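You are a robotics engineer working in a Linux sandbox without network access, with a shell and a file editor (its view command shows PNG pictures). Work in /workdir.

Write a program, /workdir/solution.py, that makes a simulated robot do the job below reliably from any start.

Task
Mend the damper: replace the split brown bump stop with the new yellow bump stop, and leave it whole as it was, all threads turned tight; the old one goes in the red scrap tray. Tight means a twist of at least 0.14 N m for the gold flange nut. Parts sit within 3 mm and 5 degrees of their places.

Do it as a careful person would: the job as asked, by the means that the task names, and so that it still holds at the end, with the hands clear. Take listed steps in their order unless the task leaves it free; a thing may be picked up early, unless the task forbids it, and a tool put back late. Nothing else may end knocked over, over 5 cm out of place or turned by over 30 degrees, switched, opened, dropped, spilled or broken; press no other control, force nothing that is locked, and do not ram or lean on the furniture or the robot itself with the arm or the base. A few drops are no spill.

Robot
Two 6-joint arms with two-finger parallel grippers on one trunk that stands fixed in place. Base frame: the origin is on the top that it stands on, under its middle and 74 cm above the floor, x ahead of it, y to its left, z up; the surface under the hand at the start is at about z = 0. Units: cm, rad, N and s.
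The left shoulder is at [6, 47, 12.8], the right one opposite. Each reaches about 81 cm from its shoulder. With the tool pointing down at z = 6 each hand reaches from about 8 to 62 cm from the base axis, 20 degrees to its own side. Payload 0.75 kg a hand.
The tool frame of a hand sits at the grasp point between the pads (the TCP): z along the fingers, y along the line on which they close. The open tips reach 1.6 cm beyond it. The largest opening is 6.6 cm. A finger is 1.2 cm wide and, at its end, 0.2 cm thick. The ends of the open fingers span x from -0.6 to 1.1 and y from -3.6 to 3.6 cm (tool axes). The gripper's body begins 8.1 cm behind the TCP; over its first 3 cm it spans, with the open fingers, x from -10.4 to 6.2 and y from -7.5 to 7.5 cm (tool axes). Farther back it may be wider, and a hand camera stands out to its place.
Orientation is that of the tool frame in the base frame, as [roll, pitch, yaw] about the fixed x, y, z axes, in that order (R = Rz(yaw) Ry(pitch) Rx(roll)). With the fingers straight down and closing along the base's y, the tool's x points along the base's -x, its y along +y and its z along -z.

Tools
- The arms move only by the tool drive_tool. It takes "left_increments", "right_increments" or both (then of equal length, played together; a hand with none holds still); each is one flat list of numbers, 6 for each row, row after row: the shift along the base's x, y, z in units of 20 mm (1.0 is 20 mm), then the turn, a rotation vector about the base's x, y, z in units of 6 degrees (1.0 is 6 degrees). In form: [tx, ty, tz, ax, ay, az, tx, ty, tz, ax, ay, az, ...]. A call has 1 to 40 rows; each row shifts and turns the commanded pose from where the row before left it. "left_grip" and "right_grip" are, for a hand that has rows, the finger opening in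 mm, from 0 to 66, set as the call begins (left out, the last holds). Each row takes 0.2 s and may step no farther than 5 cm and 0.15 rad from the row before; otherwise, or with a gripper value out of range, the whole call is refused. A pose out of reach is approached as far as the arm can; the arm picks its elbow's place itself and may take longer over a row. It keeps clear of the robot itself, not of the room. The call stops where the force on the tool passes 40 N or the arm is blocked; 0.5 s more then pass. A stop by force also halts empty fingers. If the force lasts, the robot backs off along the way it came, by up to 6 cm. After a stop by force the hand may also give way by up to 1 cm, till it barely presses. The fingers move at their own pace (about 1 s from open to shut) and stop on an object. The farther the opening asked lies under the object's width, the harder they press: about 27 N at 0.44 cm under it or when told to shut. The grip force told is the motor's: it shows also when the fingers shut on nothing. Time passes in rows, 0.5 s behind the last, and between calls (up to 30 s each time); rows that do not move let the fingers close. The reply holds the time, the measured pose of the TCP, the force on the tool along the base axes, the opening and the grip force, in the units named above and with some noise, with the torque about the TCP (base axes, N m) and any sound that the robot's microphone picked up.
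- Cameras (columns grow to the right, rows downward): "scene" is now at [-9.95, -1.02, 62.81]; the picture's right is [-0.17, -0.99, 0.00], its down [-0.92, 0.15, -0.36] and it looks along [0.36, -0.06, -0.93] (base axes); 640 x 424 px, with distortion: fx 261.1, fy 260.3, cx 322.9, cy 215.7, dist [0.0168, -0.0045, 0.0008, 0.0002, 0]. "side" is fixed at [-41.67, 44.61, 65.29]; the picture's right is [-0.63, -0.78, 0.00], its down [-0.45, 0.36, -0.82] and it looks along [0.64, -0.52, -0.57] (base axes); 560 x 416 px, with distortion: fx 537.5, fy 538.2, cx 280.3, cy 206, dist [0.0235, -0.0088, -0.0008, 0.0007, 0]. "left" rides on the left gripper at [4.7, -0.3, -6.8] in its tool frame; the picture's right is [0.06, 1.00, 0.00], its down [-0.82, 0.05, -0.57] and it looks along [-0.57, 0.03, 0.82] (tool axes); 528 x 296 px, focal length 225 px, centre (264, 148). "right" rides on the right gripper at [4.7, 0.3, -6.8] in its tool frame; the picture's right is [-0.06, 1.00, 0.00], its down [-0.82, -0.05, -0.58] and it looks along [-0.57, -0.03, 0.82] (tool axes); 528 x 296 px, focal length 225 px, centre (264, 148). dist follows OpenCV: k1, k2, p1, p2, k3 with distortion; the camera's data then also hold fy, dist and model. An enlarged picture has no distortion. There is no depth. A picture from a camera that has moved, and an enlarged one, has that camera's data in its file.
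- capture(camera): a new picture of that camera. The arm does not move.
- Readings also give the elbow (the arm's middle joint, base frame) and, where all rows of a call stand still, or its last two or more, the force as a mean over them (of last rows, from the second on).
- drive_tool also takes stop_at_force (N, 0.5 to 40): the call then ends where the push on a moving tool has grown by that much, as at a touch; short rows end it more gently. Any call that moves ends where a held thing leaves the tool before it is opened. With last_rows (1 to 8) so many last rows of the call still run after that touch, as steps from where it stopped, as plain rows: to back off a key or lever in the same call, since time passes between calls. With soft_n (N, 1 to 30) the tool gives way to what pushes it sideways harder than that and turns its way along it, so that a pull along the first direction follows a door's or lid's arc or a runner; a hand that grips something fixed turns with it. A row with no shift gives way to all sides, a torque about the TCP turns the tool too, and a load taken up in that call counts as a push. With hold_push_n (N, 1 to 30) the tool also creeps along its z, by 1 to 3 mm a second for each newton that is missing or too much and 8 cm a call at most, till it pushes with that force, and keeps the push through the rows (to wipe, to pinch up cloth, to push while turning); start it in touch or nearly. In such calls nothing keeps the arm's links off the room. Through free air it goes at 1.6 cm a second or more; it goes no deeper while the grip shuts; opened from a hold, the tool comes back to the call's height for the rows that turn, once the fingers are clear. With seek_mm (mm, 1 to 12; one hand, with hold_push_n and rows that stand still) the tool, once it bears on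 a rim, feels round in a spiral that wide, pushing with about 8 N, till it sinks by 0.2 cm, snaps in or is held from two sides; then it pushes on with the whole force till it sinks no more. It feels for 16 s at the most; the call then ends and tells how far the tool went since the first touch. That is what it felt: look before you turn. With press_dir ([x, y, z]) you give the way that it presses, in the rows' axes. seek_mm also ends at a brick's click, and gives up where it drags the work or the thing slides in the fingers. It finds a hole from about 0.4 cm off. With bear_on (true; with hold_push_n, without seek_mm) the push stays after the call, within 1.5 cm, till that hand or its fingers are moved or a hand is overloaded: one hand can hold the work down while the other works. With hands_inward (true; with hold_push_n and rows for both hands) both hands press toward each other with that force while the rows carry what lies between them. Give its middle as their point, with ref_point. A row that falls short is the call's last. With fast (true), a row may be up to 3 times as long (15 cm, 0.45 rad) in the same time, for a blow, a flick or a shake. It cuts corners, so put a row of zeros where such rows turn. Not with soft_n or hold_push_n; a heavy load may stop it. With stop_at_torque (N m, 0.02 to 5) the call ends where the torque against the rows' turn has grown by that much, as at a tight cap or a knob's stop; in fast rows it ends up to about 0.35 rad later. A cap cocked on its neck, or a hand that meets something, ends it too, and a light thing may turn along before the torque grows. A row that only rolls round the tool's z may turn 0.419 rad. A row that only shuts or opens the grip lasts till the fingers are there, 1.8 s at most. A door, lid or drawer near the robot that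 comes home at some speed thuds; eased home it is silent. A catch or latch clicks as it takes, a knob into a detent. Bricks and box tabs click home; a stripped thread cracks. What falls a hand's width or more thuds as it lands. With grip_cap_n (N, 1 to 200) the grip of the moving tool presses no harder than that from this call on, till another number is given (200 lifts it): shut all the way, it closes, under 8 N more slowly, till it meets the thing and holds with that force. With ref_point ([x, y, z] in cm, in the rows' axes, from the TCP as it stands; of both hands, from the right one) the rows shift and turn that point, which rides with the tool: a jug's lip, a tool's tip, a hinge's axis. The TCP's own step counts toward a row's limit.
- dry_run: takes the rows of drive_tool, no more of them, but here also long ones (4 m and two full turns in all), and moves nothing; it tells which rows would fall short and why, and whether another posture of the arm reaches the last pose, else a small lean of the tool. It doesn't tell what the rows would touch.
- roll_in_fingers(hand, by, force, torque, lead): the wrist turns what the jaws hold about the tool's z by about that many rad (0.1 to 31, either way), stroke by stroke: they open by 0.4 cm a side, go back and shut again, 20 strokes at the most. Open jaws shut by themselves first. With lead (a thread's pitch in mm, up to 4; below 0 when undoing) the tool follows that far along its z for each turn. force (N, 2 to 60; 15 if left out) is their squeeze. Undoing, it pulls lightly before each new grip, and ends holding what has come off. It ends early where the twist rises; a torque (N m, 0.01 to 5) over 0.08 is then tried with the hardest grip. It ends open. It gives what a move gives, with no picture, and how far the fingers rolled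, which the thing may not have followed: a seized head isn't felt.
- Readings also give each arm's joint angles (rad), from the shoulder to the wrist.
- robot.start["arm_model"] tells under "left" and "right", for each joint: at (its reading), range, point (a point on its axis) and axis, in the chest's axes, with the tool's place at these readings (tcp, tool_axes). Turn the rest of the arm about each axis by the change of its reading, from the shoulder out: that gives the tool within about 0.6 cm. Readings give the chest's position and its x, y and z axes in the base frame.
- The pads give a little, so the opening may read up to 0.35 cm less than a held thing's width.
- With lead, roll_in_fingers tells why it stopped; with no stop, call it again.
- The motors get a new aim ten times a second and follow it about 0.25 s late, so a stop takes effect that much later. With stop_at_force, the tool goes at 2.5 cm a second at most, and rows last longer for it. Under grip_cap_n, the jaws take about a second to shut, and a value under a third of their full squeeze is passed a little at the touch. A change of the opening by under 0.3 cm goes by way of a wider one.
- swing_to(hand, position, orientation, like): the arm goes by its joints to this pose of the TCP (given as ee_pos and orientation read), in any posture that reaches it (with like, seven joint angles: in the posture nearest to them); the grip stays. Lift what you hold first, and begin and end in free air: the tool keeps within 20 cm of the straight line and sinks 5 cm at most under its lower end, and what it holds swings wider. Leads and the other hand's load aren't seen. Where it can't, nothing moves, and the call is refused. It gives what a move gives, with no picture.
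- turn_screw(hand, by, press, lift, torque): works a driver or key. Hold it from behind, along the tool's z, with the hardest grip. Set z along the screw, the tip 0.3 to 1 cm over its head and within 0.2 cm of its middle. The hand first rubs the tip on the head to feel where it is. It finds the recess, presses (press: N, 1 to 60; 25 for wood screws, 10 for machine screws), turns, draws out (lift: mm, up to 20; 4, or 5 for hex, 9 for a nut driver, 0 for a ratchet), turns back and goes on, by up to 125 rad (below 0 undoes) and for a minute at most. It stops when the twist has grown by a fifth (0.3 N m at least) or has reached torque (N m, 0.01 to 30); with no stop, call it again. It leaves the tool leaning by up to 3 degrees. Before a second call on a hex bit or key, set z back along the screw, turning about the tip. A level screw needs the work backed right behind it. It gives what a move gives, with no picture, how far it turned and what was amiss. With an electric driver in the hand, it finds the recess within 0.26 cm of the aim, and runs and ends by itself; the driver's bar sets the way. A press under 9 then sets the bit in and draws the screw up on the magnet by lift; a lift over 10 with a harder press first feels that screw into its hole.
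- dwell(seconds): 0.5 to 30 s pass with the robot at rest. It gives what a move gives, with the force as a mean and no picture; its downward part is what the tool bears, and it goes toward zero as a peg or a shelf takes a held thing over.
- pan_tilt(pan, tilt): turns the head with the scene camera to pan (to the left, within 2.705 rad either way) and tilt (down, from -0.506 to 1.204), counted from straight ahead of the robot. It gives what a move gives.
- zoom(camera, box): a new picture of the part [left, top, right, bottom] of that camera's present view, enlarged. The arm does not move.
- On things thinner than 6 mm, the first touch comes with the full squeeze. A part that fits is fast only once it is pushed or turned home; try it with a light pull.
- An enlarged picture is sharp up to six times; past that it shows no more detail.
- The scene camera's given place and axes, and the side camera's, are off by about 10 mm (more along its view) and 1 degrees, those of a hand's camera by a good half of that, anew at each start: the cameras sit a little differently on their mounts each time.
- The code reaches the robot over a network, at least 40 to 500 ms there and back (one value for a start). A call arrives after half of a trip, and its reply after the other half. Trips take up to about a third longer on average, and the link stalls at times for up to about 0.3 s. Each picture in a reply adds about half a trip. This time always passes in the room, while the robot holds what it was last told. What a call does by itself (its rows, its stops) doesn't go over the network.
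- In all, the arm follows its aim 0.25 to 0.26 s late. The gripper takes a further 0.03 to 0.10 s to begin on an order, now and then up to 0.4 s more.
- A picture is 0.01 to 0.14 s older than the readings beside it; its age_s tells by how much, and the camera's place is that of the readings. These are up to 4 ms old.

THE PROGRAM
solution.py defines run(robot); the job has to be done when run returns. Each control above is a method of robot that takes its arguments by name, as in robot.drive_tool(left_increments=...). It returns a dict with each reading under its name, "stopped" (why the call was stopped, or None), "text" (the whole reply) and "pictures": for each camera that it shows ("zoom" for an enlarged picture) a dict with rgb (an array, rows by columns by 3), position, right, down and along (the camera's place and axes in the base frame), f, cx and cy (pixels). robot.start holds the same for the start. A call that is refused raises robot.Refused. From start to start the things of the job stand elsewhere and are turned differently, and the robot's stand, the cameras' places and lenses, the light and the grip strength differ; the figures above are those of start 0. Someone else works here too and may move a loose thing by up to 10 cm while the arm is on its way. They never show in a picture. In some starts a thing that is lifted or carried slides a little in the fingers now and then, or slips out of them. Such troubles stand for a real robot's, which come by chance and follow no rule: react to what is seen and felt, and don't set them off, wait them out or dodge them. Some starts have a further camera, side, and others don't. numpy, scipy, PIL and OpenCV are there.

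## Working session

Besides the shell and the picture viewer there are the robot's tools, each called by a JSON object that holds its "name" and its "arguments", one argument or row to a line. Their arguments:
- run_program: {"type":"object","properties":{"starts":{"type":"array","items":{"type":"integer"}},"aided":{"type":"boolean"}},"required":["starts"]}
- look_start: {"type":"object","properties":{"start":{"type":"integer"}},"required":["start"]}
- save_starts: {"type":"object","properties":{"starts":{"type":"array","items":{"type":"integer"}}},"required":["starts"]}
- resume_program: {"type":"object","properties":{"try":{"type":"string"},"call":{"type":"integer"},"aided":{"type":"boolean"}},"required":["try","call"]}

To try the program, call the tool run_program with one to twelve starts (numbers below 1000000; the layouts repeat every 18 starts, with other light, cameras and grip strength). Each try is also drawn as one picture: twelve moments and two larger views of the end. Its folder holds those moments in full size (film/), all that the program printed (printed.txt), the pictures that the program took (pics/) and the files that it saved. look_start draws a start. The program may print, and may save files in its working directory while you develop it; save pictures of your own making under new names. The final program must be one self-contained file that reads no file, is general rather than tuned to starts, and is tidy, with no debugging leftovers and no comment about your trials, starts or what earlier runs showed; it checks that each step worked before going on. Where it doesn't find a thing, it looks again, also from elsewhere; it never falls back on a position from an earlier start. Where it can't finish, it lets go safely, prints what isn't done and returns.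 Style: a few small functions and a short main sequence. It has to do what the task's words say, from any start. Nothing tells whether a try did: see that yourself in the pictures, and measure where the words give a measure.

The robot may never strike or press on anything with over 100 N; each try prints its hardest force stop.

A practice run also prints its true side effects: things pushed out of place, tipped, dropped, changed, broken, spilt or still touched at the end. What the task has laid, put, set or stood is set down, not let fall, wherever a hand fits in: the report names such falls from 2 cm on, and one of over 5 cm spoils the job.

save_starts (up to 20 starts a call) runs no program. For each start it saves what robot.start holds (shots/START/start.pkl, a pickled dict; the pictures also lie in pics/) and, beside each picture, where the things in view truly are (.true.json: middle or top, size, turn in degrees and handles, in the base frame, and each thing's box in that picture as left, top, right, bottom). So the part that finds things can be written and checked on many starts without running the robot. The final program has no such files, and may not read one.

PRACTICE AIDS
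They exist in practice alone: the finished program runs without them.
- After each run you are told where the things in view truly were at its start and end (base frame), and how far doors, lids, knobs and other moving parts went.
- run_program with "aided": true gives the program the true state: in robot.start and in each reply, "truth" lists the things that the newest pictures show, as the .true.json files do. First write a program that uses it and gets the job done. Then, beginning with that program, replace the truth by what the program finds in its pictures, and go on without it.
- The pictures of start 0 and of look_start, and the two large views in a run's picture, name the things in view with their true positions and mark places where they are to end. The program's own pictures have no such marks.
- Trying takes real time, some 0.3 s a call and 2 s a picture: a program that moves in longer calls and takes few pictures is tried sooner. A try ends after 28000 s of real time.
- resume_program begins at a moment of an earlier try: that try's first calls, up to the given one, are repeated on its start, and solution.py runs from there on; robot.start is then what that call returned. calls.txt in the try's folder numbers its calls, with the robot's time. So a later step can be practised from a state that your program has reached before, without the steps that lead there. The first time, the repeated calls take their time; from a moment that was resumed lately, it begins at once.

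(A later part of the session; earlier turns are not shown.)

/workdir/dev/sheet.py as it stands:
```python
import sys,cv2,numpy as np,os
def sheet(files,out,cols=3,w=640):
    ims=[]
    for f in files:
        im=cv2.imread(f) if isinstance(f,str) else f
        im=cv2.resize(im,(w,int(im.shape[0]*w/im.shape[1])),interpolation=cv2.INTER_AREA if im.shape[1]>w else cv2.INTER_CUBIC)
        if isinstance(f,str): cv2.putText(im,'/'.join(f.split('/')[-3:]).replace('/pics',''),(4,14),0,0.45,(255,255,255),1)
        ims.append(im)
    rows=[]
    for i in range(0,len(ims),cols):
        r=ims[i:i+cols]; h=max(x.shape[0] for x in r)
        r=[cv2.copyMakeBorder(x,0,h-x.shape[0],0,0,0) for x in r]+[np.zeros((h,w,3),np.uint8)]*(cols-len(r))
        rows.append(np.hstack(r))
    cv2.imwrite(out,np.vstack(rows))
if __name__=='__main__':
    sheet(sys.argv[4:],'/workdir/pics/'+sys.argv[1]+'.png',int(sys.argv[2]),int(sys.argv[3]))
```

{"name": "run_program", "arguments": {
  "starts": [47,45,30,31,32,33,34,35,42,43,44,46]
}}

```text
start 47: the program ran to its end; ended at 774 s after 534 calls; force stops 0; side effects: none; picture: runs/029_start47/film.png
truly, at the start (base frame, cm): yellow bump stop middle [30.7, -11.2, 2.8], turned 124.0 degrees; top mount middle [23.0, 0.0, 9.2], turned -90.0 degrees; gold flange nut middle [23.0, 0.0, 10.9], turned -90.0 degrees; split brown bump stop middle [23.0, 0.0, 4.6], turned -90.0 degrees; scrap top [24.5, 24.0, 0.4], turned -90.0 degrees; red scrap tray middle [24.5, 24.0, 1.8], turned -90.0 degrees; leaflet middle [50.3, -4.1, 13.3], turned -93.0 degrees
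truly, at the end (base frame, cm): yellow bump stop middle [23.0, 0.0, 4.6], turned 122.0 degrees; top mount middle [23.0, 0.0, 9.2], turned -90.0 degrees; gold flange nut middle [23.0, 0.0, 10.9], turned -109.0 degrees; split brown bump stop middle [23.6, 25.0, 3.2], turned -92.0 degrees; scrap top [24.5, 24.0, 0.4], turned -90.0 degrees; red scrap tray middle [24.5, 24.0, 1.8], turned -90.0 degrees; leaflet middle [50.3, -4.1, 13.3], turned -93.0 degrees
lay_aside: the nut slipped out of the fingers
refit: the mount is not in its place

start 45: the program ran to its end; ended at 721 s after 406 calls; force stops 0; side effects: none; picture: runs/029_start45/film.png
truly, at the start (base frame, cm): yellow bump stop middle [23.4, -17.3, 2.8], turned 62.0 degrees; top mount middle [18.0, -10.0, 9.2], turned -90.0 degrees; gold flange nut middle [18.0, -10.0, 10.9], turned -90.0 degrees; split brown bump stop middle [18.0, -10.0, 4.6], turned -90.0 degrees; scrap top [19.5, 14.0, 0.4], turned -90.0 degrees; leaflet middle [47.0, -5.9, 13.3], turned -98.0 degrees; red scrap tray middle [19.5, 14.0, 1.8], turned -90.0 degrees; carton of split pins middle [59.0, -52.0, 1.5], turned -94.0 degrees
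truly, at the end (base frame, cm): yellow bump stop middle [18.0, -10.0, 4.6], turned 70.0 degrees; top mount middle [18.0, -10.0, 9.2], turned -90.0 degrees; gold flange nut middle [18.0, -10.0, 10.9], turned 76.0 degrees; split brown bump stop middle [16.5, 13.6, 3.2], turned -47.0 degrees; scrap top [19.5, 13.9, 0.4], turned -90.0 degrees; red scrap tray middle [19.5, 13.9, 1.8], turned -90.0 degrees; leaflet middle [47.0, -5.9, 13.3], turned -98.0 degrees; carton of spacers middle [50.5, 42.0, 2.1], turned -83.0 degrees; carton of bushes middle [59.5, 33.0, 1.8], turned -92.0 degrees
look_around: the right hand does not see the damper

start 30: the program ran to its end; ended at 771 s after 443 calls; force stops 0; side effects: none; picture: runs/029_start30/film.png
truly, at the start (base frame, cm): yellow bump stop middle [7.2, -14.2, 2.8], turned 28.0 degrees; top mount middle [23.0, -10.0, 9.2], turned -90.0 degrees; gold flange nut middle [23.0, -10.0, 10.9], turned -90.0 degrees; split brown bump stop middle [23.0, -10.0, 4.6], turned -90.0 degrees; scrap top [24.5, 14.0, 0.4], turned -90.0 degrees; leaflet middle [46.3, -10.7, 13.3], turned -98.0 degrees; red scrap tray middle [24.5, 14.0, 1.8], turned -90.0 degrees
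truly, at the end (base frame, cm): yellow bump stop middle [23.0, -10.0, 4.6], turned 12.0 degrees; top mount middle [23.0, -10.0, 9.2], turned -90.0 degrees; gold flange nut middle [23.0, -10.0, 10.9], turned 70.0 degrees; split brown bump stop middle [24.2, 12.8, 3.2], turned -49.0 degrees; scrap top [24.6, 13.9, 0.4], turned -90.0 degrees; red scrap tray middle [24.6, 13.9, 1.8], turned -90.0 degrees; leaflet middle [46.3, -10.7, 13.3], turned -98.0 degrees; carton of spacers middle [55.5, 42.0, 2.1], turned -83.0 degrees
refit: the mount is not in its place

start 31: the program ran to its end; ended at 597 s after 404 calls; force stops 0; side effects: none; picture: runs/029_start31/film.png
truly, at the start (base frame, cm): yellow bump stop middle [21.1, -24.4, 2.8], turned 105.0 degrees; top mount middle [18.0, -10.0, 9.2], turned -90.0 degrees; gold flange nut middle [18.0, -10.0, 10.9], turned -90.0 degrees; split brown bump stop middle [18.0, -10.0, 4.6], turned -90.0 degrees; scrap top [19.5, 14.0, 0.4], turned -90.0 degrees; carton of spacers middle [50.5, 42.0, 2.1], turned -83.0 degrees; carton of gaiters middle [59.0, 44.0, 1.5], turned -87.0 degrees; carton of bushes middle [59.5, 33.0, 1.8], turned -92.0 degrees; carton of split pins middle [59.0, -52.0, 1.5], turned -94.0 degrees; leaflet middle [40.7, -5.1, 13.3], turned -93.0 degrees; carton of grommets middle [58.0, -63.5, 1.8], turned -85.0 degrees
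truly, at the end (base frame, cm): yellow bump stop middle [18.0, -10.0, 4.6], turned 108.0 degrees; top mount middle [18.0, -10.0, 9.2], turned -91.0 degrees; gold flange nut middle [18.0, -10.0, 10.9], turned 135.0 degrees; split brown bump stop middle [21.0, 15.9, 3.2], turned -52.0 degrees; scrap top [19.6, 13.9, 0.4], turned -90.0 degrees; red scrap tray middle [19.6, 13.9, 1.8], turned -90.0 degrees; leaflet middle [40.7, -5.1, 13.3], turned -93.0 degrees; carton of spacers middle [50.5, 42.0, 2.1], turned -83.0 degrees; carton of bushes middle [59.5, 33.0, 1.8], turned -92.0 degrees; carton of gaiters middle [59.0, 44.0, 1.5], turned -87.0 degrees

start 32: the program ran to its end; ended at 648 s after 457 calls; force stops 0; side effects: none; picture: runs/029_start32/film.png
truly, at the start (base frame, cm): yellow bump stop middle [14.4, -17.4, 2.8], turned 143.0 degrees; top mount middle [13.0, -5.0, 9.2], turned -90.0 degrees; gold flange nut middle [13.0, -5.0, 10.9], turned -90.0 degrees; split brown bump stop middle [13.0, -5.0, 4.6], turned -90.0 degrees; scrap top [14.5, 19.0, 0.4], turned -90.0 degrees; leaflet middle [42.9, 8.1, 13.3], turned -88.0 degrees; red scrap tray middle [14.5, 19.0, 1.8], turned -90.0 degrees; carton of bushes middle [54.5, 38.0, 1.8], turned -92.0 degrees; carton of split pins middle [54.0, -47.0, 1.5], turned -94.0 degrees
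truly, at the end (base frame, cm): yellow bump stop middle [13.0, -5.0, 4.6], turned 141.0 degrees; top mount middle [13.0, -5.0, 9.2], turned -91.0 degrees; gold flange nut middle [13.0, -5.0, 10.9], turned 23.0 degrees; split brown bump stop middle [15.6, 17.6, 3.2], turned -95.0 degrees; scrap top [14.5, 18.9, 0.4], turned -90.0 degrees; leaflet middle [42.9, 8.1, 13.3], turned -88.0 degrees; red scrap tray middle [14.5, 18.9, 1.8], turned -90.0 degrees; carton of spacers middle [45.5, 47.0, 2.1], turned -83.0 degrees; carton of bushes middle [54.5, 38.0, 1.8], turned -92.0 degrees; carton of split pins middle [54.0, -47.0, 1.5], turned -94.0 degrees; carton of gaiters middle [54.0, 49.0, 1.5], turned -87.0 degrees
lay_aside: the nut slipped out of the fingers
lay_aside: the nut slipped out of the fingers

start 33: the program ran to its end; ended at 701 s after 454 calls; force stops 0; side effects: none; picture: runs/029_start33/film.png
truly, at the start (base frame, cm): yellow bump stop middle [14.0, -19.7, 2.8], turned 118.0 degrees; top mount middle [18.0, 0.0, 9.2], turned -90.0 degrees; gold flange nut middle [18.0, 0.0, 10.9], turned -90.0 degrees; split brown bump stop middle [18.0, 0.0, 4.6], turned -90.0 degrees; scrap top [19.5, 24.0, 0.4], turned -90.0 degrees; leaflet middle [50.7, 8.4, 13.3], turned -100.0 degrees; red scrap tray middle [19.5, 24.0, 1.8], turned -90.0 degrees
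truly, at the end (base frame, cm): yellow bump stop middle [18.0, 0.0, 4.6], turned 112.0 degrees; top mount middle [18.0, 0.0, 9.2], turned -91.0 degrees; gold flange nut middle [18.0, 0.0, 10.9], turned 21.0 degrees; split brown bump stop middle [18.7, 25.8, 3.2], turned -135.0 degrees; scrap top [19.5, 24.0, 0.4], turned -90.0 degrees; red scrap tray middle [19.5, 24.0, 1.8], turned -90.0 degrees; leaflet middle [50.7, 8.4, 13.3], turned -100.0 degrees; carton of spacers middle [50.5, 52.0, 2.1], turned -83.0 degrees; carton of split pins middle [59.0, -42.0, 1.5], turned -94.0 degrees; carton of bushes middle [59.5, 43.0, 1.8], turned -92.0 degrees

start 34: the program ran to its end; ended at 574 s after 395 calls; force stops 0; side effects: none; picture: runs/029_start34/film.png
truly, at the start (base frame, cm): yellow bump stop middle [9.0, -21.0, 2.8], turned -157.0 degrees; top mount middle [23.0, -5.0, 9.2], turned -90.0 degrees; gold flange nut middle [23.0, -5.0, 10.9], turned -90.0 degrees; split brown bump stop middle [23.0, -5.0, 4.6], turned -90.0 degrees; scrap top [24.5, 19.0, 0.4], turned -90.0 degrees; red scrap tray middle [24.5, 19.0, 1.8], turned -90.0 degrees; leaflet middle [53.3, -14.6, 13.3], turned -103.0 degrees
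truly, at the end (base frame, cm): yellow bump stop middle [23.0, -5.0, 4.6], turned -162.0 degrees; top mount middle [23.0, -5.0, 9.2], turned -90.0 degrees; gold flange nut middle [23.0, -5.0, 10.9], turned 132.0 degrees; split brown bump stop middle [22.9, 18.9, 3.2], turned -27.0 degrees; scrap top [24.5, 19.0, 0.4], turned -90.0 degrees; red scrap tray middle [24.5, 19.0, 1.8], turned -90.0 degrees; leaflet middle [53.3, -14.6, 13.3], turned -103.0 degrees; carton of spacers middle [55.5, 47.0, 2.1], turned -83.0 degrees

start 35: the program ran to its end; ended at 713 s after 471 calls; force stops 0; side effects: none; picture: runs/029_start35/film.png
truly, at the start (base frame, cm): yellow bump stop middle [21.6, -18.7, 2.8], turned 91.0 degrees; top mount middle [18.0, -10.0, 9.2], turned -90.0 degrees; gold flange nut middle [18.0, -10.0, 10.9], turned -90.0 degrees; split brown bump stop middle [18.0, -10.0, 4.6], turned -90.0 degrees; scrap top [19.5, 14.0, 0.4], turned -90.0 degrees; leaflet middle [45.5, -19.3, 13.3], turned -105.0 degrees; carton of spacers middle [50.5, 42.0, 2.1], turned -83.0 degrees; carton of gaiters middle [59.0, 44.0, 1.5], turned -87.0 degrees; carton of bushes middle [59.5, 33.0, 1.8], turned -92.0 degrees
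truly, at the end (base frame, cm): yellow bump stop middle [18.0, -10.0, 4.6], turned 156.0 degrees; top mount middle [23.7, -32.1, 1.2], turned -94.0 degrees; gold flange nut middle [4.5, -17.6, 0.6], turned 130.0 degrees; split brown bump stop middle [20.4, 13.0, 3.2], turned -50.0 degrees; scrap top [19.6, 13.9, 0.4], turned -90.0 degrees; leaflet middle [45.5, -19.3, 13.3], turned -105.0 degrees; red scrap tray middle [19.6, 13.9, 1.8], turned -90.0 degrees; carton of spacers middle [50.5, 42.0, 2.1], turned -83.0 degrees; carton of bushes middle [59.5, 33.0, 1.8], turned -92.0 degrees; carton of gaiters middle [59.0, 44.0, 1.5], turned -87.0 degrees
refit: the yellow stop is not where it should be
refit: the yellow stop is nowhere to be seen
refit: the yellow stop is nowhere to be seen
refit: the yellow stop is nowhere to be seen
refit: the yellow stop is nowhere to be seen
refit: the yellow stop is not where it should be
Not done: refit (yellow stop)
Not done: refit (mount)
Not done: screw on (nut)

start 42: the program ran to its end; ended at 671 s after 396 calls; force stops 0; side effects: none; picture: runs/029_start42/film.png
truly, at the start (base frame, cm): yellow bump stop middle [26.8, -18.0, 2.8], turned -48.0 degrees; top mount middle [23.0, -10.0, 9.2], turned -90.0 degrees; gold flange nut middle [23.0, -10.0, 10.9], turned -90.0 degrees; split brown bump stop middle [23.0, -10.0, 4.6], turned -90.0 degrees; scrap top [24.5, 14.0, 0.4], turned -90.0 degrees; red scrap tray middle [24.5, 14.0, 1.8], turned -90.0 degrees; leaflet middle [49.1, -1.8, 13.3], turned -100.0 degrees
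truly, at the end (base frame, cm): yellow bump stop middle [23.0, -10.0, 4.6], turned -17.0 degrees; top mount middle [23.0, -10.0, 9.2], turned -91.0 degrees; gold flange nut middle [23.0, -10.0, 10.9], turned 68.0 degrees; split brown bump stop middle [24.7, 13.7, 3.2], turned -48.0 degrees; scrap top [24.6, 13.9, 0.4], turned -90.0 degrees; red scrap tray middle [24.6, 13.9, 1.8], turned -90.0 degrees; leaflet middle [49.1, -1.8, 13.3], turned -100.0 degrees; carton of spacers middle [55.5, 42.0, 2.1], turned -83.0 degrees

start 43: the program ran to its end; ended at 703 s after 470 calls; force stops 0; side effects: none; picture: runs/029_start43/film.png
truly, at the start (base frame, cm): yellow bump stop middle [8.3, -9.6, 2.8], turned 75.0 degrees; top mount middle [18.0, -5.0, 9.2], turned -90.0 degrees; gold flange nut middle [18.0, -5.0, 10.9], turned -90.0 degrees; split brown bump stop middle [18.0, -5.0, 4.6], turned -90.0 degrees; scrap top [19.5, 19.0, 0.4], turned -90.0 degrees; leaflet middle [46.2, 7.4, 13.3], turned -90.0 degrees; red scrap tray middle [19.5, 19.0, 1.8], turned -90.0 degrees
truly, at the end (base frame, cm): yellow bump stop middle [18.0, -5.0, 4.6], turned 99.0 degrees; top mount middle [18.0, -5.0, 9.2], turned -91.0 degrees; gold flange nut middle [18.0, -5.0, 10.9], turned 137.0 degrees; split brown bump stop middle [19.6, 19.5, 3.2], turned -92.0 degrees; scrap top [19.5, 18.9, 0.4], turned -90.0 degrees; red scrap tray middle [19.5, 18.9, 1.8], turned -90.0 degrees; leaflet middle [46.2, 7.4, 13.3], turned -90.0 degrees; carton of spacers middle [50.5, 47.0, 2.1], turned -83.0 degrees; carton of bushes middle [59.5, 38.0, 1.8], turned -92.0 degrees
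lay_aside: the nut slipped out of the fingers
lay_aside: the nut is not where it should be

start 44: the program ran to its end; ended at 616 s after 409 calls; force stops 0; side effects: none; picture: runs/029_start44/film.png
truly, at the start (base frame, cm): yellow bump stop middle [26.0, -14.4, 2.8], turned 147.0 degrees; top mount middle [23.0, -5.0, 9.2], turned -90.0 degrees; gold flange nut middle [23.0, -5.0, 10.9], turned -90.0 degrees; split brown bump stop middle [23.0, -5.0, 4.6], turned -90.0 degrees; scrap top [24.5, 19.0, 0.4], turned -90.0 degrees; leaflet middle [44.7, -2.7, 13.3], turned -93.0 degrees; red scrap tray middle [24.5, 19.0, 1.8], turned -90.0 degrees
truly, at the end (base frame, cm): yellow bump stop middle [23.0, -5.0, 4.6], turned -132.0 degrees; top mount middle [23.0, -5.0, 9.2], turned -91.0 degrees; gold flange nut middle [23.0, -5.0, 10.9], turned 3.0 degrees; split brown bump stop middle [23.3, 18.7, 3.2], turned -66.0 degrees; scrap top [24.5, 18.9, 0.4], turned -90.0 degrees; red scrap tray middle [24.5, 18.9, 1.8], turned -90.0 degrees; leaflet middle [44.7, -2.7, 13.3], turned -93.0 degrees; carton of spacers middle [55.5, 47.0, 2.1], turned -83.0 degrees

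start 46: the program ran to its end; ended at 727 s after 423 calls; force stops 0; side effects: none; picture: runs/029_start46/film.png
truly, at the start (base frame, cm): yellow bump stop middle [10.4, -15.1, 2.8], turned 145.0 degrees; top mount middle [23.0, -10.0, 9.2], turned -90.0 degrees; gold flange nut middle [23.0, -10.0, 10.9], turned -90.0 degrees; split brown bump stop middle [23.0, -10.0, 4.6], turned -90.0 degrees; scrap top [24.5, 14.0, 0.4], turned -90.0 degrees; red scrap tray middle [24.5, 14.0, 1.8], turned -90.0 degrees; leaflet middle [48.4, 0.3, 13.3], turned -92.0 degrees
truly, at the end (base frame, cm): yellow bump stop middle [23.0, -10.0, 4.6], turned 123.0 degrees; top mount middle [23.0, -10.0, 9.2], turned -91.0 degrees; gold flange nut middle [23.0, -10.0, 10.9], turned 71.0 degrees; split brown bump stop middle [20.4, 12.8, 3.2], turned -42.0 degrees; scrap top [24.5, 14.0, 0.4], turned -90.0 degrees; red scrap tray middle [24.5, 14.0, 1.8], turned -90.0 degrees; leaflet middle [48.4, 0.3, 13.3], turned -92.0 degrees; carton of spacers middle [55.5, 42.0, 2.1], turned -83.0 degrees
lay_aside: the mount slipped out of the fingers
```

```bash
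cd /workdir; grep -n "" runs/029_start35/trace.txt | sed -n '/> put_on right yellow/,$p' | cut -c1-190 | head -150
```

```text
150:[208 316s] > put_on right yellow stop
151:[211 321s]    fit62 stop_ 0.95 [-0.19  0.02  0.03 -0.09  0.63 -0.  ]
152:[211 321s]    check_load  True [ 0.22  0.02 -4.54 -2.32 -4.04 60.33]
153:[212 321s]    fit63 <lamb 0.96 [ 0.67 -0.08  0.   -0.34 -0.1  -0.7 ]
154:[215 324s]    fit64 stop_ 0.96 [-0.01 -0.03 -0.07 -0.08  0.09 -0.01]
155:[215 324s]    check_load  True [ 0.21  0.   -4.61 -2.34 -3.92 60.33]
156:[216 324s]    fit65 <lamb 0.95 [-0.19 -0.03 -0.18  0.08  0.01  0.21]
157:[224 332s]    fit66 stop_ 0.98 [ 0.04 -0.03  0.05 -0.01 -0.06  0.  ]
158:[224 332s]    check_load  True [ 0.25 -0.03 -4.56 -2.39 -3.96 60.33]
159:[225 332s]    fit67 <lamb 0.98 [ 0.03  0.    0.04 -0.   -0.04  0.08]
160:[226 336s]    press     0.8 z 15.72 [ 1.2 -0.1 15. ] [ 0.25  0.39 11.47  1.36 -1.82 60.95]
161:[227 336s]    fit68 <lamb 0.99 [-0.05  0.02  0.03  0.   -0.    0.04]
162:[228 338s]    press     1.69 z 14.03 [-0.1  1.   1.5] [ 0.03 -0.07  9.75 -0.23  0.28 60.93]
163:[229 338s]    fit69 <lamb 0.94 [-0.12  0.03 -0.01 -0.01  0.02  0.12]
164:[230 341s]    press     2.34 z 11.69 [0.  1.  1.5] [-0.06  0.03  7.42 -0.08  0.04 60.9 ]
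165:[231 341s]    fit70 <lamb 1.00 [-0.14  0.07  0.01 -0.01 -0.    0.16]
166:[232 344s]    press     2.24 z 9.45 [-0.3  1.2  2.4] [-0.1  -0.02  5.17 -0.08  0.04 60.8 ]
167:[233 344s]    fit71 <lamb 1.00 [-0.12  0.02 -0.02 -0.01  0.    0.21]
168:[234 347s]    press     1.4 z 8.05 [ 0.5 -0.1  2.8] [-0.    0.03  3.79  0.01 -0.09 60.98]
169:[235 347s]    fit72 <lamb 1.00 [-0.08  0.02  0.03  0.09  0.03  0.12]
170:[236 350s]    press     1.43 z 6.62 [ 2.1 -0.2  2.4] [-0.05  0.05  2.33  0.11 -0.31 60.89]
171:[237 350s]    fit73 <lamb 0.98 [-0.06  0.05 -0.03  0.1   0.12  0.15]
172:[238 352s]    press     0.46 z 6.16 [ 2.  -2.8  8. ] [-0.04 -0.04  1.89 -0.09  0.16 60.94]
173:[239 352s]    fit74 <lamb 0.98 [-0.04  0.01  0.    0.02  0.1   0.1 ]
174:[240 355s]    press     0.0 z 6.16 [ 2. -1.  8.] [ 0.01 -0.04  1.88 -0.17  0.09 60.84]
175:[241 355s]    fit75 <lamb 0.97 [-0.    0.   -0.    0.01  0.07  0.03]
176:[247 364s]    fit76 <lamb 0.89 [ 0.57  0.16  0.26  0.17 -0.65 -0.78]
177:[248 364s]    fit77 <lamb 0.92 [ 0.03 -0.01 -0.07 -0.02 -0.31 -0.  ]
178:[248 364s]    fit78 stop_ 0.52 [-0.25 -0.02  0.44 -0.05  0.11 -0.  ]
179:[248 364s] TROUBLE in inspect right yellow stop  the yellow stop is not where it should be
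180:[248 364s] TROUBLE in refit yellow stop the yellow stop is not where it should be
181:[248 364s] > draw_back 
182:[257 379s]    fit79 stop_ 0.60 [-0.66  0.01  1.   -0.02  2.26 -0.03]
183:[257 379s]    fit80 stop_ 0.60 [-0.58 -0.01 -0.49  0.    2.25 -0.03]
184:[257 379s]    fit81 stop_ 0.60 [-0.5  -0.04 -1.95 -0.06  2.1  -0.04]
185:[257 379s]    fit82 stop_ 0.61 [-0.41 -0.06 -3.49 -0.07  2.18 -0.04]
186:[257 379s]    fit83 stop_ 0.30 [-0.78 -0.35 -2.19  0.19  0.87 -0.  ]
187:[257 379s]    fit84 stop_ 0.27 [-1.39  0.01 -0.7  -0.38  1.53 -0.05]
188:[257 379s]    fit85 stop_ 0.17 [-1.68  0.13  0.6   0.57 -0.61  0.04]
189:[257 379s]    NOT TINTED yellow
190:[257 379s]    recheck right yellow stop [] {}
191:[257 379s] > refit yellow stop
192:[257 379s] > fetch right yellow stop
193:[263 387s]    fit86 stop_ 0.47 [24.82 -7.3  -6.16] h0 s4
194:[263 387s]    fit87 stop_ 0.37 [21.09 -8.73  0.6 ] h-12 s76
195:[263 387s]    fit88 stop_ 0.36 [22.44 -9.52  1.63] h180 s175
196:[272 400s]    fit89 stop_ 0.12 [25.01 46.84  1.29] h-0 s3
197:[272 400s]    fit90 stop_ 0.06 [25.59 42.92  2.65] h-79 s76
198:[272 400s]    NOT TINTED yellow
199:[272 400s]    fit91 stop_ 0.08 [25.46 51.66  3.91] h180 s176
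200:[273 400s]    fit92 stop_ 0.11 [18.03 43.13 -1.51] h-0 s3
201:[273 400s]    NOT TINTED yellow
202:[273 400s]    fit93 stop_ 0.27 [21.64 38.03  3.43] h-152 s85
203:[273 400s]    NOT TINTED yellow
204:[273 400s]    fit94 stop_ 0.11 [17.81 38.32  8.05] h-180 s172
205:[277 407s]    fit95 stop_ 0.61 [19.26 -9.35  2.69] h-0 s2
206:[277 407s]    fit96 stop_ 0.53 [17.92 -7.57  3.87] h-44 s76
207:[277 407s]    fit97 stop_ 0.61 [18.08 -8.37 11.09] h-180 s170
208:[286 423s]    fit98 stop_ 0.54 [ 18.13 -11.62   0.78] h-0 s3
209:[286 423s]    fit99 stop_ 0.55 [18.88 -9.58  2.73] h-101 s81
210:[286 423s]    fit100 stop_ 0.55 [ 17.4  -12.38   5.35] h180 s175
211:[290 428s]    fit101 stop_ 0.50 [ 17.98 -13.6    0.97] h-0 s3
212:[290 428s]    fit102 stop_ 0.43 [ 20.97 -14.44  -0.69] h177 s85
213:[290 428s]    fit103 stop_ 0.58 [ 17.69 -12.06   5.56] h180 s174
214:[294 437s] TROUBLE in find yellow stop the yellow stop is nowhere to be seen
215:[294 437s] TROUBLE in fetch right yellow stop the yellow stop is nowhere to be seen
216:[294 437s] TROUBLE in refit yellow stop the yellow stop is nowhere to be seen
217:[294 437s] > draw_back 
218:[302 448s]    fit104 stop_ 0.60 [-0.65 -0.01  1.   -0.    2.26 -0.03]
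219:[302 448s]    fit105 stop_ 0.61 [-0.56 -0.04 -0.5  -0.1   2.3  -0.04]
220:[302 448s]    fit106 stop_ 0.59 [-0.48 -0.05 -1.99 -0.02  2.32 -0.04]
221:[302 448s]    fit107 stop_ 0.59 [-0.38 -0.09 -3.5  -0.09  2.37 -0.04]
222:[302 448s]    fit108 stop_ 0.39 [-0.48 -0.37 -3.2  -0.34  0.65 -0.03]
223:[302 448s]    fit109 stop_ 0.31 [-0.87 -0.01 -1.23 -0.19 -1.1   0.01]
224:[302 448s]    fit110 stop_ 0.29 [-1.48 -0.   -0.19 -0.22 -1.35  0.01]
225:[302 448s]    recheck right yellow stop [] {}
226:[302 448s] > refit yellow stop
227:[302 448s] > fetch right yellow stop
228:[308 455s]    fit111 stop_ 0.48 [24.8  -7.3  -6.18] h0 s4
229:[308 455s]    fit112 stop_ 0.29 [20.97 -8.78  0.81] h-12 s76
230:[308 455s]    fit113 stop_ 0.30 [22.1  -9.61  2.12] h180 s174
231:[317 469s]    fit114 stop_ 0.11 [25.03 47.82  0.84] h-0 s3
232:[317 469s]    fit115 stop_ 0.08 [25.41 41.77  3.22] h-78 s76
233:[317 469s]    NOT TINTED yellow
234:[317 469s]    fit116 stop_ 0.08 [25.15 49.98  4.68] h180 s176
235:[321 474s]    fit117 stop_ 0.60 [19.27 -9.33  2.66] h-0 s2
236:[321 474s]    fit118 stop_ 0.53 [17.86 -7.63  3.8 ] h-44 s76
237:[321 474s]    fit119 stop_ 0.61 [18.06 -8.34 11.15] h-180 s170
238:[330 490s]    fit120 stop_ 0.53 [ 18.02 -11.89   0.42] h-0 s3
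239:[330 490s]    fit121 stop_ 0.50 [ 18.78 -10.11   2.12] h-101 s81
240:[330 490s]    fit122 stop_ 0.57 [ 17.44 -12.3    5.48] h180 s175
241:[334 495s]    fit123 stop_ 0.47 [ 17.89 -13.79   0.71] h-0 s3
242:[334 495s]    fit124 stop_ 0.41 [ 20.95 -14.39  -0.8 ] h176 s85
243:[334 495s]    fit125 stop_ 0.58 [ 17.64 -12.06   5.54] h180 s174
244:[338 504s] TROUBLE in find yellow stop the yellow stop is nowhere to be seen
245:[338 504s] TROUBLE in fetch right yellow stop the yellow stop is nowhere to be seen
246:[338 504s] TROUBLE in refit yellow stop the yellow stop is nowhere to be seen
247:[338 504s] > draw_back 
248:[346 515s]    fit126 stop_ 0.63 [-0.66 -0.05  0.94 -0.18  2.38 -0.05]
249:[346 515s]    fit127 stop_ 0.63 [-0.57 -0.07 -0.55 -0.17  2.38 -0.05]
250:[346 515s]    fit128 stop_ 0.63 [-0.48 -0.08 -2.02 -0.16  2.28 -0.04]
251:[346 515s]    fit129 stop_ 0.62 [-0.4  -0.11 -3.53 -0.16  2.35 -0.04]
252:[346 515s]    fit130 stop_ 0.39 [-0.54 -0.39 -3.39 -0.18  0.99 -0.03]
253:[346 515s]    fit131 stop_ 0.31 [-1.49  0.01 -0.64 -0.01  0.82 -0.01]
254:[346 515s]    fit132 stop_ 0.15 [-1.63  0.08  0.53  0.68 -0.17  0.04]
255:[346 515s]    NOT TINTED yellow
256:[346 515s]    recheck right yellow stop [] {}
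257:[346 515s] > refit yellow stop
258:[346 515s] > fetch right yellow stop
259:[352 522s]    fit133 stop_ 0.49 [24.64 -7.31 -6.08] h0 s4
260:[352 522s]    fit134 stop_ 0.33 [20.81 -8.81  1.  ] h-12 s76
261:[352 522s]    fit135 stop_ 0.35 [21.99 -9.6   2.29] h180 s174
262:[361 536s]    fit136 stop_ 0.08 [25.55 49.78 -0.02] h-0 s3
263:[361 536s]    fit137 stop_ 0.05 [20.01 45.97  0.91] h-78 s76
264:[361 536s]    NOT TINTED yellow
265:[361 536s]    fit138 stop_ 0.08 [25.4  47.41  5.91] h-180 s176
266:[365 541s]    fit139 stop_ 0.54 [18.98 -9.16  3.04] h-0 s1
267:[365 541s]    fit140 stop_ 0.55 [17.86 -7.56  3.82] h-44 s77
268:[365 541s]    fit141 stop_ 0.61 [18.09 -8.32 11.03] h-180 s170
269:[374 557s]    fit142 stop_ 0.49 [ 18.09 -11.76   0.53] h-0 s3
270:[374 557s]    fit143 stop_ 0.47 [19.07 -9.43  2.98] h-103 s80
271:[374 557s]    fit144 stop_ 0.55 [ 17.41 -12.39   5.29] h180 s175
272:[378 562s]    fit145 stop_ 0.46 [ 17.97 -13.53   1.03] h-0 s3
273:[378 562s]    fit146 stop_ 0.38 [ 20.93 -14.24  -0.6 ] h175 s84
274:[378 562s]    fit147 stop_ 0.55 [ 17.63 -12.04   5.57] h180 s174
275:[382 571s] TROUBLE in find yellow stop the yellow stop is nowhere to be seen
276:[382 571s] TROUBLE in fetch right yellow stop the yellow stop is nowhere to be seen
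277:[382 571s] TROUBLE in refit yellow stop the yellow stop is nowhere to be seen
278:[382 571s] > draw_back 
279:[389 582s]    fit148 stop_ 0.66 [-0.68 -0.05  0.99 -0.02  2.34 -0.04]
280:[389 582s]    fit149 stop_ 0.64 [-0.59 -0.07 -0.52 -0.05  2.36 -0.04]
281:[389 582s]    fit150 stop_ 0.64 [-0.52 -0.09 -1.98 -0.    2.14 -0.03]
282:[389 582s]    fit151 stop_ 0.62 [-0.44 -0.12 -3.46  0.03  2.15 -0.03]
283:[389 582s]    fit152 stop_ 0.29 [-0.77 -0.45 -2.48 -0.4   0.69 -0.03]
284:[389 582s]    fit153 stop_ 0.34 [-1.1  -0.25 -1.03 -0.16  0.35 -0.01]
285:[389 582s]    fit154 stop_ 0.27 [-1.68  0.01  0.73  0.26  0.29  0.01]
286:[389 582s]    NOT TINTED yellow
287:[389 582s]    recheck right yellow stop [] {}
288:[389 582s] > refit yellow stop
289:[389 582s] > fetch right yellow stop
290:[403 601s]    fit155 stop_ 0.11 [24.73 48.57  0.47] h-0 s3
291:[403 601s]    fit156 stop_ 0.07 [25.55 44.19  2.08] h-78 s76
292:[403 601s]    NOT TINTED yellow
293:[403 601s]    fit157 stop_ 0.08 [24.73 50.68  4.33] h-180 s176
294:[407 607s]    fit158 stop_ 0.54 [19.03 -9.26  3.02] h-0 s1
295:[407 607s]    fit159 stop_ 0.59 [17.91 -7.6   3.8 ] h-44 s76
296:[407 607s]    fit160 stop_ 0.59 [18.08 -8.37 11.14] h-180 s170
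297:[416 623s]    fit161 stop_ 0.53 [ 18.13 -11.76   0.62] h-0 s3
298:[416 623s]    fit162 stop_ 0.49 [ 18.82 -10.24   2.03] h-100 s82
299:[416 623s]    fit163 stop_ 0.57 [ 17.44 -12.32   5.42] h180 s175
```

```bash
cd /workdir && R=runs/029_start35; python3 dev/sheet.py a 3 528 $R/fit_077.jpg $R/fit_078.jpg $R/fit_079.jpg $R/fit_095.jpg $R/fit_098.jpg $R/fit_063.jpg; ls $R/pics | head -3; for s in 30 31 32 33 34 42 43 44 45 46 47; do echo == $s; grep -B3 "inspect right yellow\|inspect right mount" runs/029_start$s/trace.txt | grep -A1 "stop_\|mount" | grep -v "^--\|<lamb" | cut -c1-110; done
```

```text
000_left.json
000_left.png
000_right.json
== 30
[136 228s]    fit41 mount 0.98 [-0.06  0.    0.09 -0.01 -0.11  0.05]
[136 228s]    inspect right mount 8.0 0.0
[246 406s]    fit74 stop_ 0.66 [-0.09  0.02  0.3  -0.01 -0.04 -0.  ]
[246 406s]    inspect right yellow stop  1.89 -15.0
[289 465s]    fit91 mount 0.97 [ 0.34 -0.07  0.1   0.27  1.98  0.23]
[289 465s]    fit92 mount 0.88 [ 0.39 -0.08  0.07  0.07  0.22  0.12]
[289 465s]    inspect right mount  8.84 0.3
[300 482s]    fit96 mount 0.99 [-0.03 -0.04 -0.04  0.05 -0.02 -0.13]
[300 482s]    inspect right mount 8.03 0.3
[438 760s]    fit131 mount 0.96 [ 0.36 -0.05  0.02  0.13  0.1  -2.11]
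[438 760s]    inspect right mount  8.0 -1.8
== 31
[139 191s]    fit43 mount 0.99 [ 0.02 -0.01  0.21  0.03  0.01 -0.09]
[139 191s]    inspect right mount 8.0 -0.1
[241 325s]    fit76 stop_ 0.87 [ 0.01 -0.02  0.23  0.   -0.16 -0.01]
[241 325s]    inspect right yellow stop  2.06 0.4
[281 368s]    fit91 mount 1.00 [-0.12 -0.05  0.17  0.01 -0.09  0.07]
[281 368s]    inspect right mount  8.01 0.0
[399 588s]    fit120 mount 0.95 [-0.13  0.    0.14 -0.   -0.1  -0.54]
[399 588s]    inspect right mount  8.0 -0.5
== 32
[175 248s]    fit49 mount 1.00 [-0.08 -0.01  0.12  0.01 -0.08 -0.  ]
[175 248s]    inspect right mount 8.0 -0.0
[281 383s]    fit82 stop_ 0.88 [-0.03  0.    0.25 -0.02 -0.06 -0.  ]
[281 383s]    inspect right yellow stop  2.01 0.9
[323 427s]    fit99 mount 1.00 [-0.04  0.01  0.1   0.07 -0.04 -0.24]
[323 427s]    inspect right mount  8.05 -0.5
[452 638s]    fit130 mount 0.98 [-0.03  0.05  0.13  0.02 -0.03 -0.45]
[452 638s]    inspect right mount  8.0 -1.0
== 33
[153 227s]    fit45 mount 0.99 [ 0.04 -0.02  0.21 -0.01  0.04  0.06]
[153 227s]    inspect right mount 8.0 0.1
[249 370s]    fit76 stop_ 0.79 [-0.04  0.02  0.34 -0.01 -0.02 -0.  ]
[249 370s]    inspect right yellow stop  2.01 -1.3
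[292 424s]    fit93 mount 1.00 [-0.04 -0.03  0.1   0.02 -0.01 -0.19]
[292 424s]    inspect right mount  8.04 -0.4
[449 690s]    fit130 mount 0.95 [-0.03 -0.04  0.14 -0.01  0.01 -1.16]
[449 690s]    inspect right mount  8.0 -1.6
== 34
[121 176s]    fit37 mount 1.00 [-0.07  0.    0.11 -0.05 -0.08  0.06]
[121 176s]    inspect right mount 8.0 0.1
[215 302s]    fit70 stop_ 0.81 [ 0.01  0.03  0.24 -0.01 -0.05  0.  ]
[215 302s]    inspect right yellow stop  2.04 0.0
[258 348s]    fit87 mount 0.99 [-0.05 -0.02  0.12  0.01 -0.05  0.4 ]
[258 348s]    inspect right mount  8.04 0.4
[390 565s]    fit122 mount 0.98 [ 0.1  -0.09  0.12  0.22  0.3  -0.47]
[390 565s]    fit123 mount 0.98 [ 0.11 -0.1   0.11  0.02  0.04 -0.39]
[390 565s]    inspect right mount  8.0 -0.0
== 42
[130 212s]    fit39 mount 0.98 [ 0.06 -0.02  0.33  0.06  0.09 -0.12]
[130 212s]    fit40 mount 0.96 [ 0.06 -0.02  0.33  0.02  0.02 -0.1 ]
[130 212s]    inspect right mount 8.0 -0.1
[246 388s]    fit74 stop_ 0.90 [-0.01 -0.03  0.25 -0.02 -0.13 -0.  ]
[246 388s]    inspect right yellow stop  2.05 30.2
[286 441s]    fit89 mount 0.99 [-0.11 -0.04  0.19  0.04 -0.12  0.  ]
[286 441s]    inspect right mount  8.02 0.0
[391 660s]    fit118 mount 0.98 [-0.05  0.02  0.18 -0.   -0.08 -0.57]
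[391 660s]    inspect right mount  8.0 -0.5
== 43
[196 278s]    fit55 mount 1.00 [-0.06 -0.01  0.09  0.   -0.08 -0.06]
[196 278s]    inspect right mount 8.0 -0.1
[296 420s]    fit87 stop_ 0.82 [-0.05  0.03  0.3  -0.01 -0.08 -0.  ]
[296 420s]    inspect right yellow stop  2.0 15.7
[346 475s]    fit104 mount 0.99 [-0.06  0.    0.1   0.1  -0.08 -0.75]
[346 475s]    inspect right mount  8.01 -0.5
[465 693s]    fit135 mount 0.96 [ 0.28 -0.05  0.09  0.06  0.1  -0.52]
[465 693s]    inspect right mount  8.0 -1.0
== 44
[136 193s]    fit46 mount 0.98 [ 0.04 -0.01  0.19 -0.14  0.52 -6.47]
[136 193s]    fit48 mount 0.98 [ 0.04 -0.01  0.17 -0.04  0.05 -0.04]
[136 193s]    inspect right mount 8.0 0.3
[241 340s]    fit81 stop_ 0.78 [-0.07 -0.01  0.3   0.01 -0.03 -0.  ]
[241 340s]    inspect right yellow stop  1.9 75.4
[274 381s]    fit95 mount 0.99 [-0.   -0.01  0.1   0.05 -0.06 -0.21]
[274 381s]    inspect right mount  8.08 -0.1
[404 606s]    fit128 mount 0.96 [ 0.4   0.03  0.02  0.03  0.15 -1.96]
[404 606s]    inspect right mount  8.0 -2.0
== 45
[139 236s]    fit45 mount 0.99 [ 0.03 -0.03  0.09  0.09  0.08  0.02]
[139 236s]    inspect right mount 8.0 0.0
[250 417s]    fit82 stop_ 0.84 [-0.01  0.02  0.26 -0.01 -0.02 -0.  ]
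[250 417s]    inspect right yellow stop  1.97 13.3
[291 473s]    fit99 mount 1.00 [-0.02 -0.02  0.06  0.05 -0.07  0.65]
[291 473s]    inspect right mount  8.01 0.9
[401 710s]    fit128 mount 0.96 [ 0.28 -0.08  0.03  0.05  0.19 -0.59]
[401 710s]    inspect right mount  8.0 0.3
== 46
[136 220s]    fit39 mount 1.00 [-0.03 -0.03  0.13  0.06 -0.08 -0.07]
[136 220s]    inspect right mount 8.0 -0.1
[154 249s]    fit45 mount 1.00 [-0.01 -0.03  0.28 -0.03 -0.06 -0.45]
[154 249s]    inspect right mount 8.06 1.2
[160 255s]    fit51 mount 1.00 [-0.04 -0.02  0.06 -0.01 -0.09 -0.05]
[160 255s]    inspect right mount 8.06 1.2
[263 419s]    fit85 stop_ 0.75 [-0.03 -0.02  0.32 -0.01 -0.06  0.  ]
[263 419s]    inspect right yellow stop  1.99 -15.1
[301 476s]    fit101 mount 0.99 [-0.06 -0.02  0.13  0.06 -0.09  0.18]
[301 476s]    inspect right mount  8.01 0.1
[418 716s]    fit130 mount 0.99 [-0.02  0.04  0.15 -0.06 -0.02 -0.71]
[418 716s]    inspect right mount  8.0 -0.6
== 47
[268 376s]    fit87 mount 0.99 [-0.23 -0.02  0.28  0.02 -0.83  0.05]
[268 376s]    fit88 mount 0.98 [-0.25 -0.02  0.27  0.03 -0.13  0.08]
[268 376s]    inspect right mount 8.0 0.1
[361 499s]    fit119 stop_ 0.81 [-0.03 -0.02  0.3  -0.01 -0.02 -0.  ]
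[361 499s]    inspect right yellow stop  1.98 -0.4
[401 539s]    fit136 mount 0.99 [ 0.29 -0.06  0.07  0.25  1.4   0.4 ]
[401 539s]    fit137 mount 0.98 [ 0.33 -0.06  0.03  0.07  0.2   0.28]
[401 539s]    inspect right mount  8.66 0.4
[412 554s]    fit141 mount 0.99 [-0.02 -0.05  0.06  0.04 -0.04 -0.14]
[412 554s]    inspect right mount 8.05 0.5
[529 765s]    fit170 mount 0.98 [ 0.33  0.02  0.09  0.    0.19 -0.58]
[529 765s]    inspect right mount  8.0 -0.1
```

View /workdir/pics/a.png

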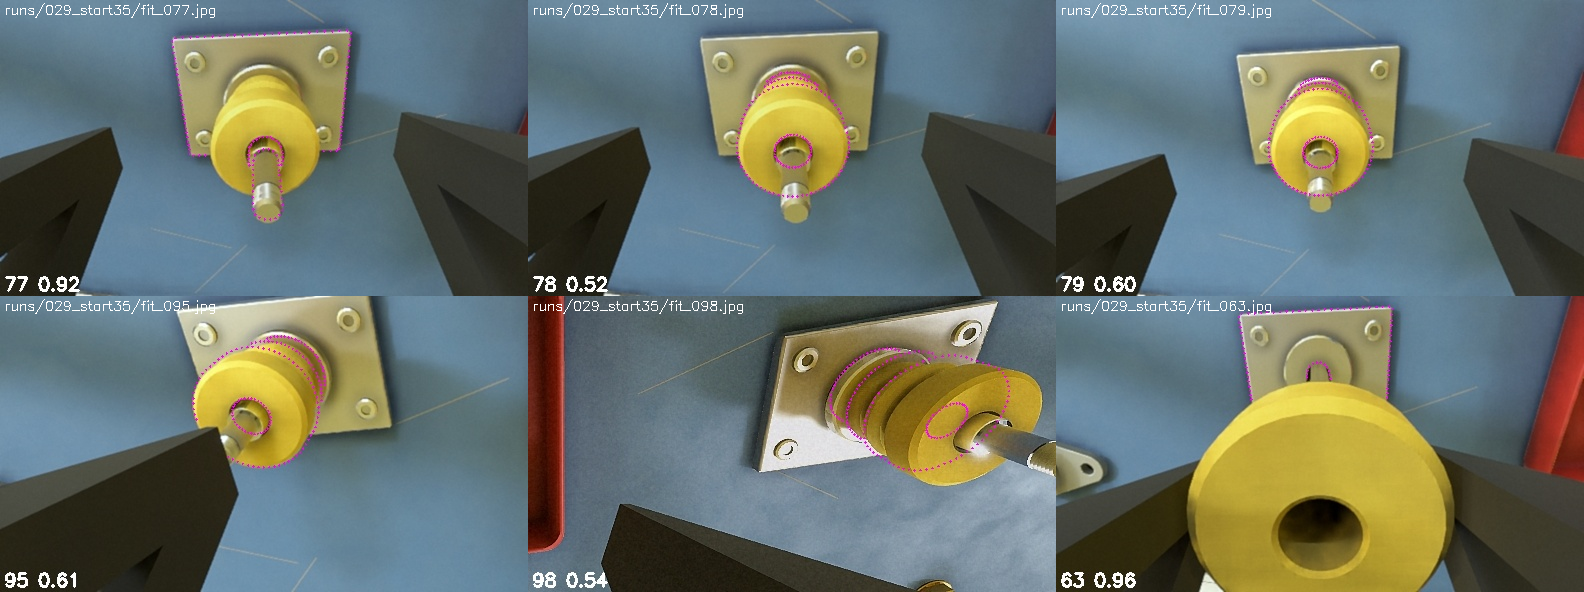

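```bash
cd /workdir && cat dev/dv.py | head -60; cat dev/t13.py; ls runs/029_start35/pics | wc -l; ls runs/029_start35/pics | grep png | sed -n '55,80p'; sed -n '240,260p' runs/029_start35/calls.txt | cut -c1-150
```

```text
import sys; sys.path.insert(0,'/workdir/dev')
from sol import *
import pickle, json, glob, time
from sheet import sheet
np.set_printoptions(precision=3,suppress=True,linewidth=170)
def loadpic(f):
    p={k:(np.array(v) if isinstance(v,list) else v) for k,v in json.load(open(f.replace('.png','.json'))).items()}
    p['rgb']=cv2.imread(f)[:,:,::-1].copy(); return p
def draw(view,shape,at,text='',k=2):
    im=cv2.resize(view.rgb[:,:,::-1],None,fx=k,fy=k,interpolation=cv2.INTER_CUBIC)
    for u in view.edges(shape,at)[1]: cv2.circle(im,tuple((((u+.5)*k-.5)*16).astype(int)),22,(255,0,255),-1,shift=4)
    cv2.putText(im,text,(6,im.shape[0]-10),0,.8,(255,255,255),2); return im
def deg(g): return np.r_[g[:3],np.degrees(g[3:])]
import t11, sol
from t11 import *
t11.locate=lambda view,shape,*a: sol.locate(view,shape,*a,catch=9 if shape is old else 3)
V.clear(); V['now']=nut_shape
nut=Job(R).nut
def idt(i):
    o=S[i]; v=o['view']; v.tone=np.sqrt(v.rgb.astype(np.float32)/max(np.percentile(v.rgb,90),1.)).astype(np.float32)
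    at=nut.identify(v,pose(v.on_level(v.size/2,.55)*FLAT),2.5); return None if at is None else round(slant(at))
if __name__=='__main__':
    from multiprocessing import Pool
    S=t11.S=pickle.load(open('dev/nutset.pkl','rb'))
    r=np.array(Pool(2).map(job,[(i,'now') for i in range(len(S))]))
    for k in ('rod','hand','bench'):
        x=r[[o['kind']==k for o in S]]
        print(f'{k:6} sup min {x[:,0].min():.2f} p10 {np.percentile(x[:,0],10):.2f} med {np.median(x[:,0]):.2f} |',' | '.join(f'{np.nanmean(c):5.2f} sd {np.nanstd(c):.2f} max {np.nanmax(abs(c-np.nanmean(c))):.2f}' for c in x.T[1:]))
    B=[i for i,o in enumerate(S) if o['kind']=='bench']
    for i,s in zip(B,Pool(2).map(idt,B)): print(S[i]['run'][4:],S[i]['n'],round(S[i]['view'].eye[2]),s,end='; ')
316
246_zoom.png
247_zoom.png
251_zoom.png
252_zoom.png
260_zoom.png
261_zoom.png
263_zoom.png
265_zoom.png
268_zoom.png
270_zoom.png
272_zoom.png
274_zoom.png
276_zoom.png
278_zoom.png
285_zoom.png
286_zoom.png
295_zoom.png
297_zoom.png
299_zoom.png
301_zoom.png
302_zoom.png
304_zoom.png
307_zoom.png
311_zoom.png
312_zoom.png
313_zoom.png
240 355.1 s drive_tool
241 355.4 s zoom
242 357.5 s drive_tool
243 360.3 s drive_tool
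244 361.4 s drive_tool
245 362.6 s drive_tool
246 363.6 s drive_tool
247 363.8 s zoom
248 364.3 s zoom
249 366.6 s drive_tool
250 367.5 s drive_tool
251 369.5 s drive_tool
252 370.4 s drive_tool
253 373.4 s drive_tool
254 375.2 s drive_tool
255 378.1 s drive_tool
256 379.1 s drive_tool
257 379.3 s zoom
258 380.6 s zoom
259 383.6 s drive_tool
260 383.9 s zoom
```

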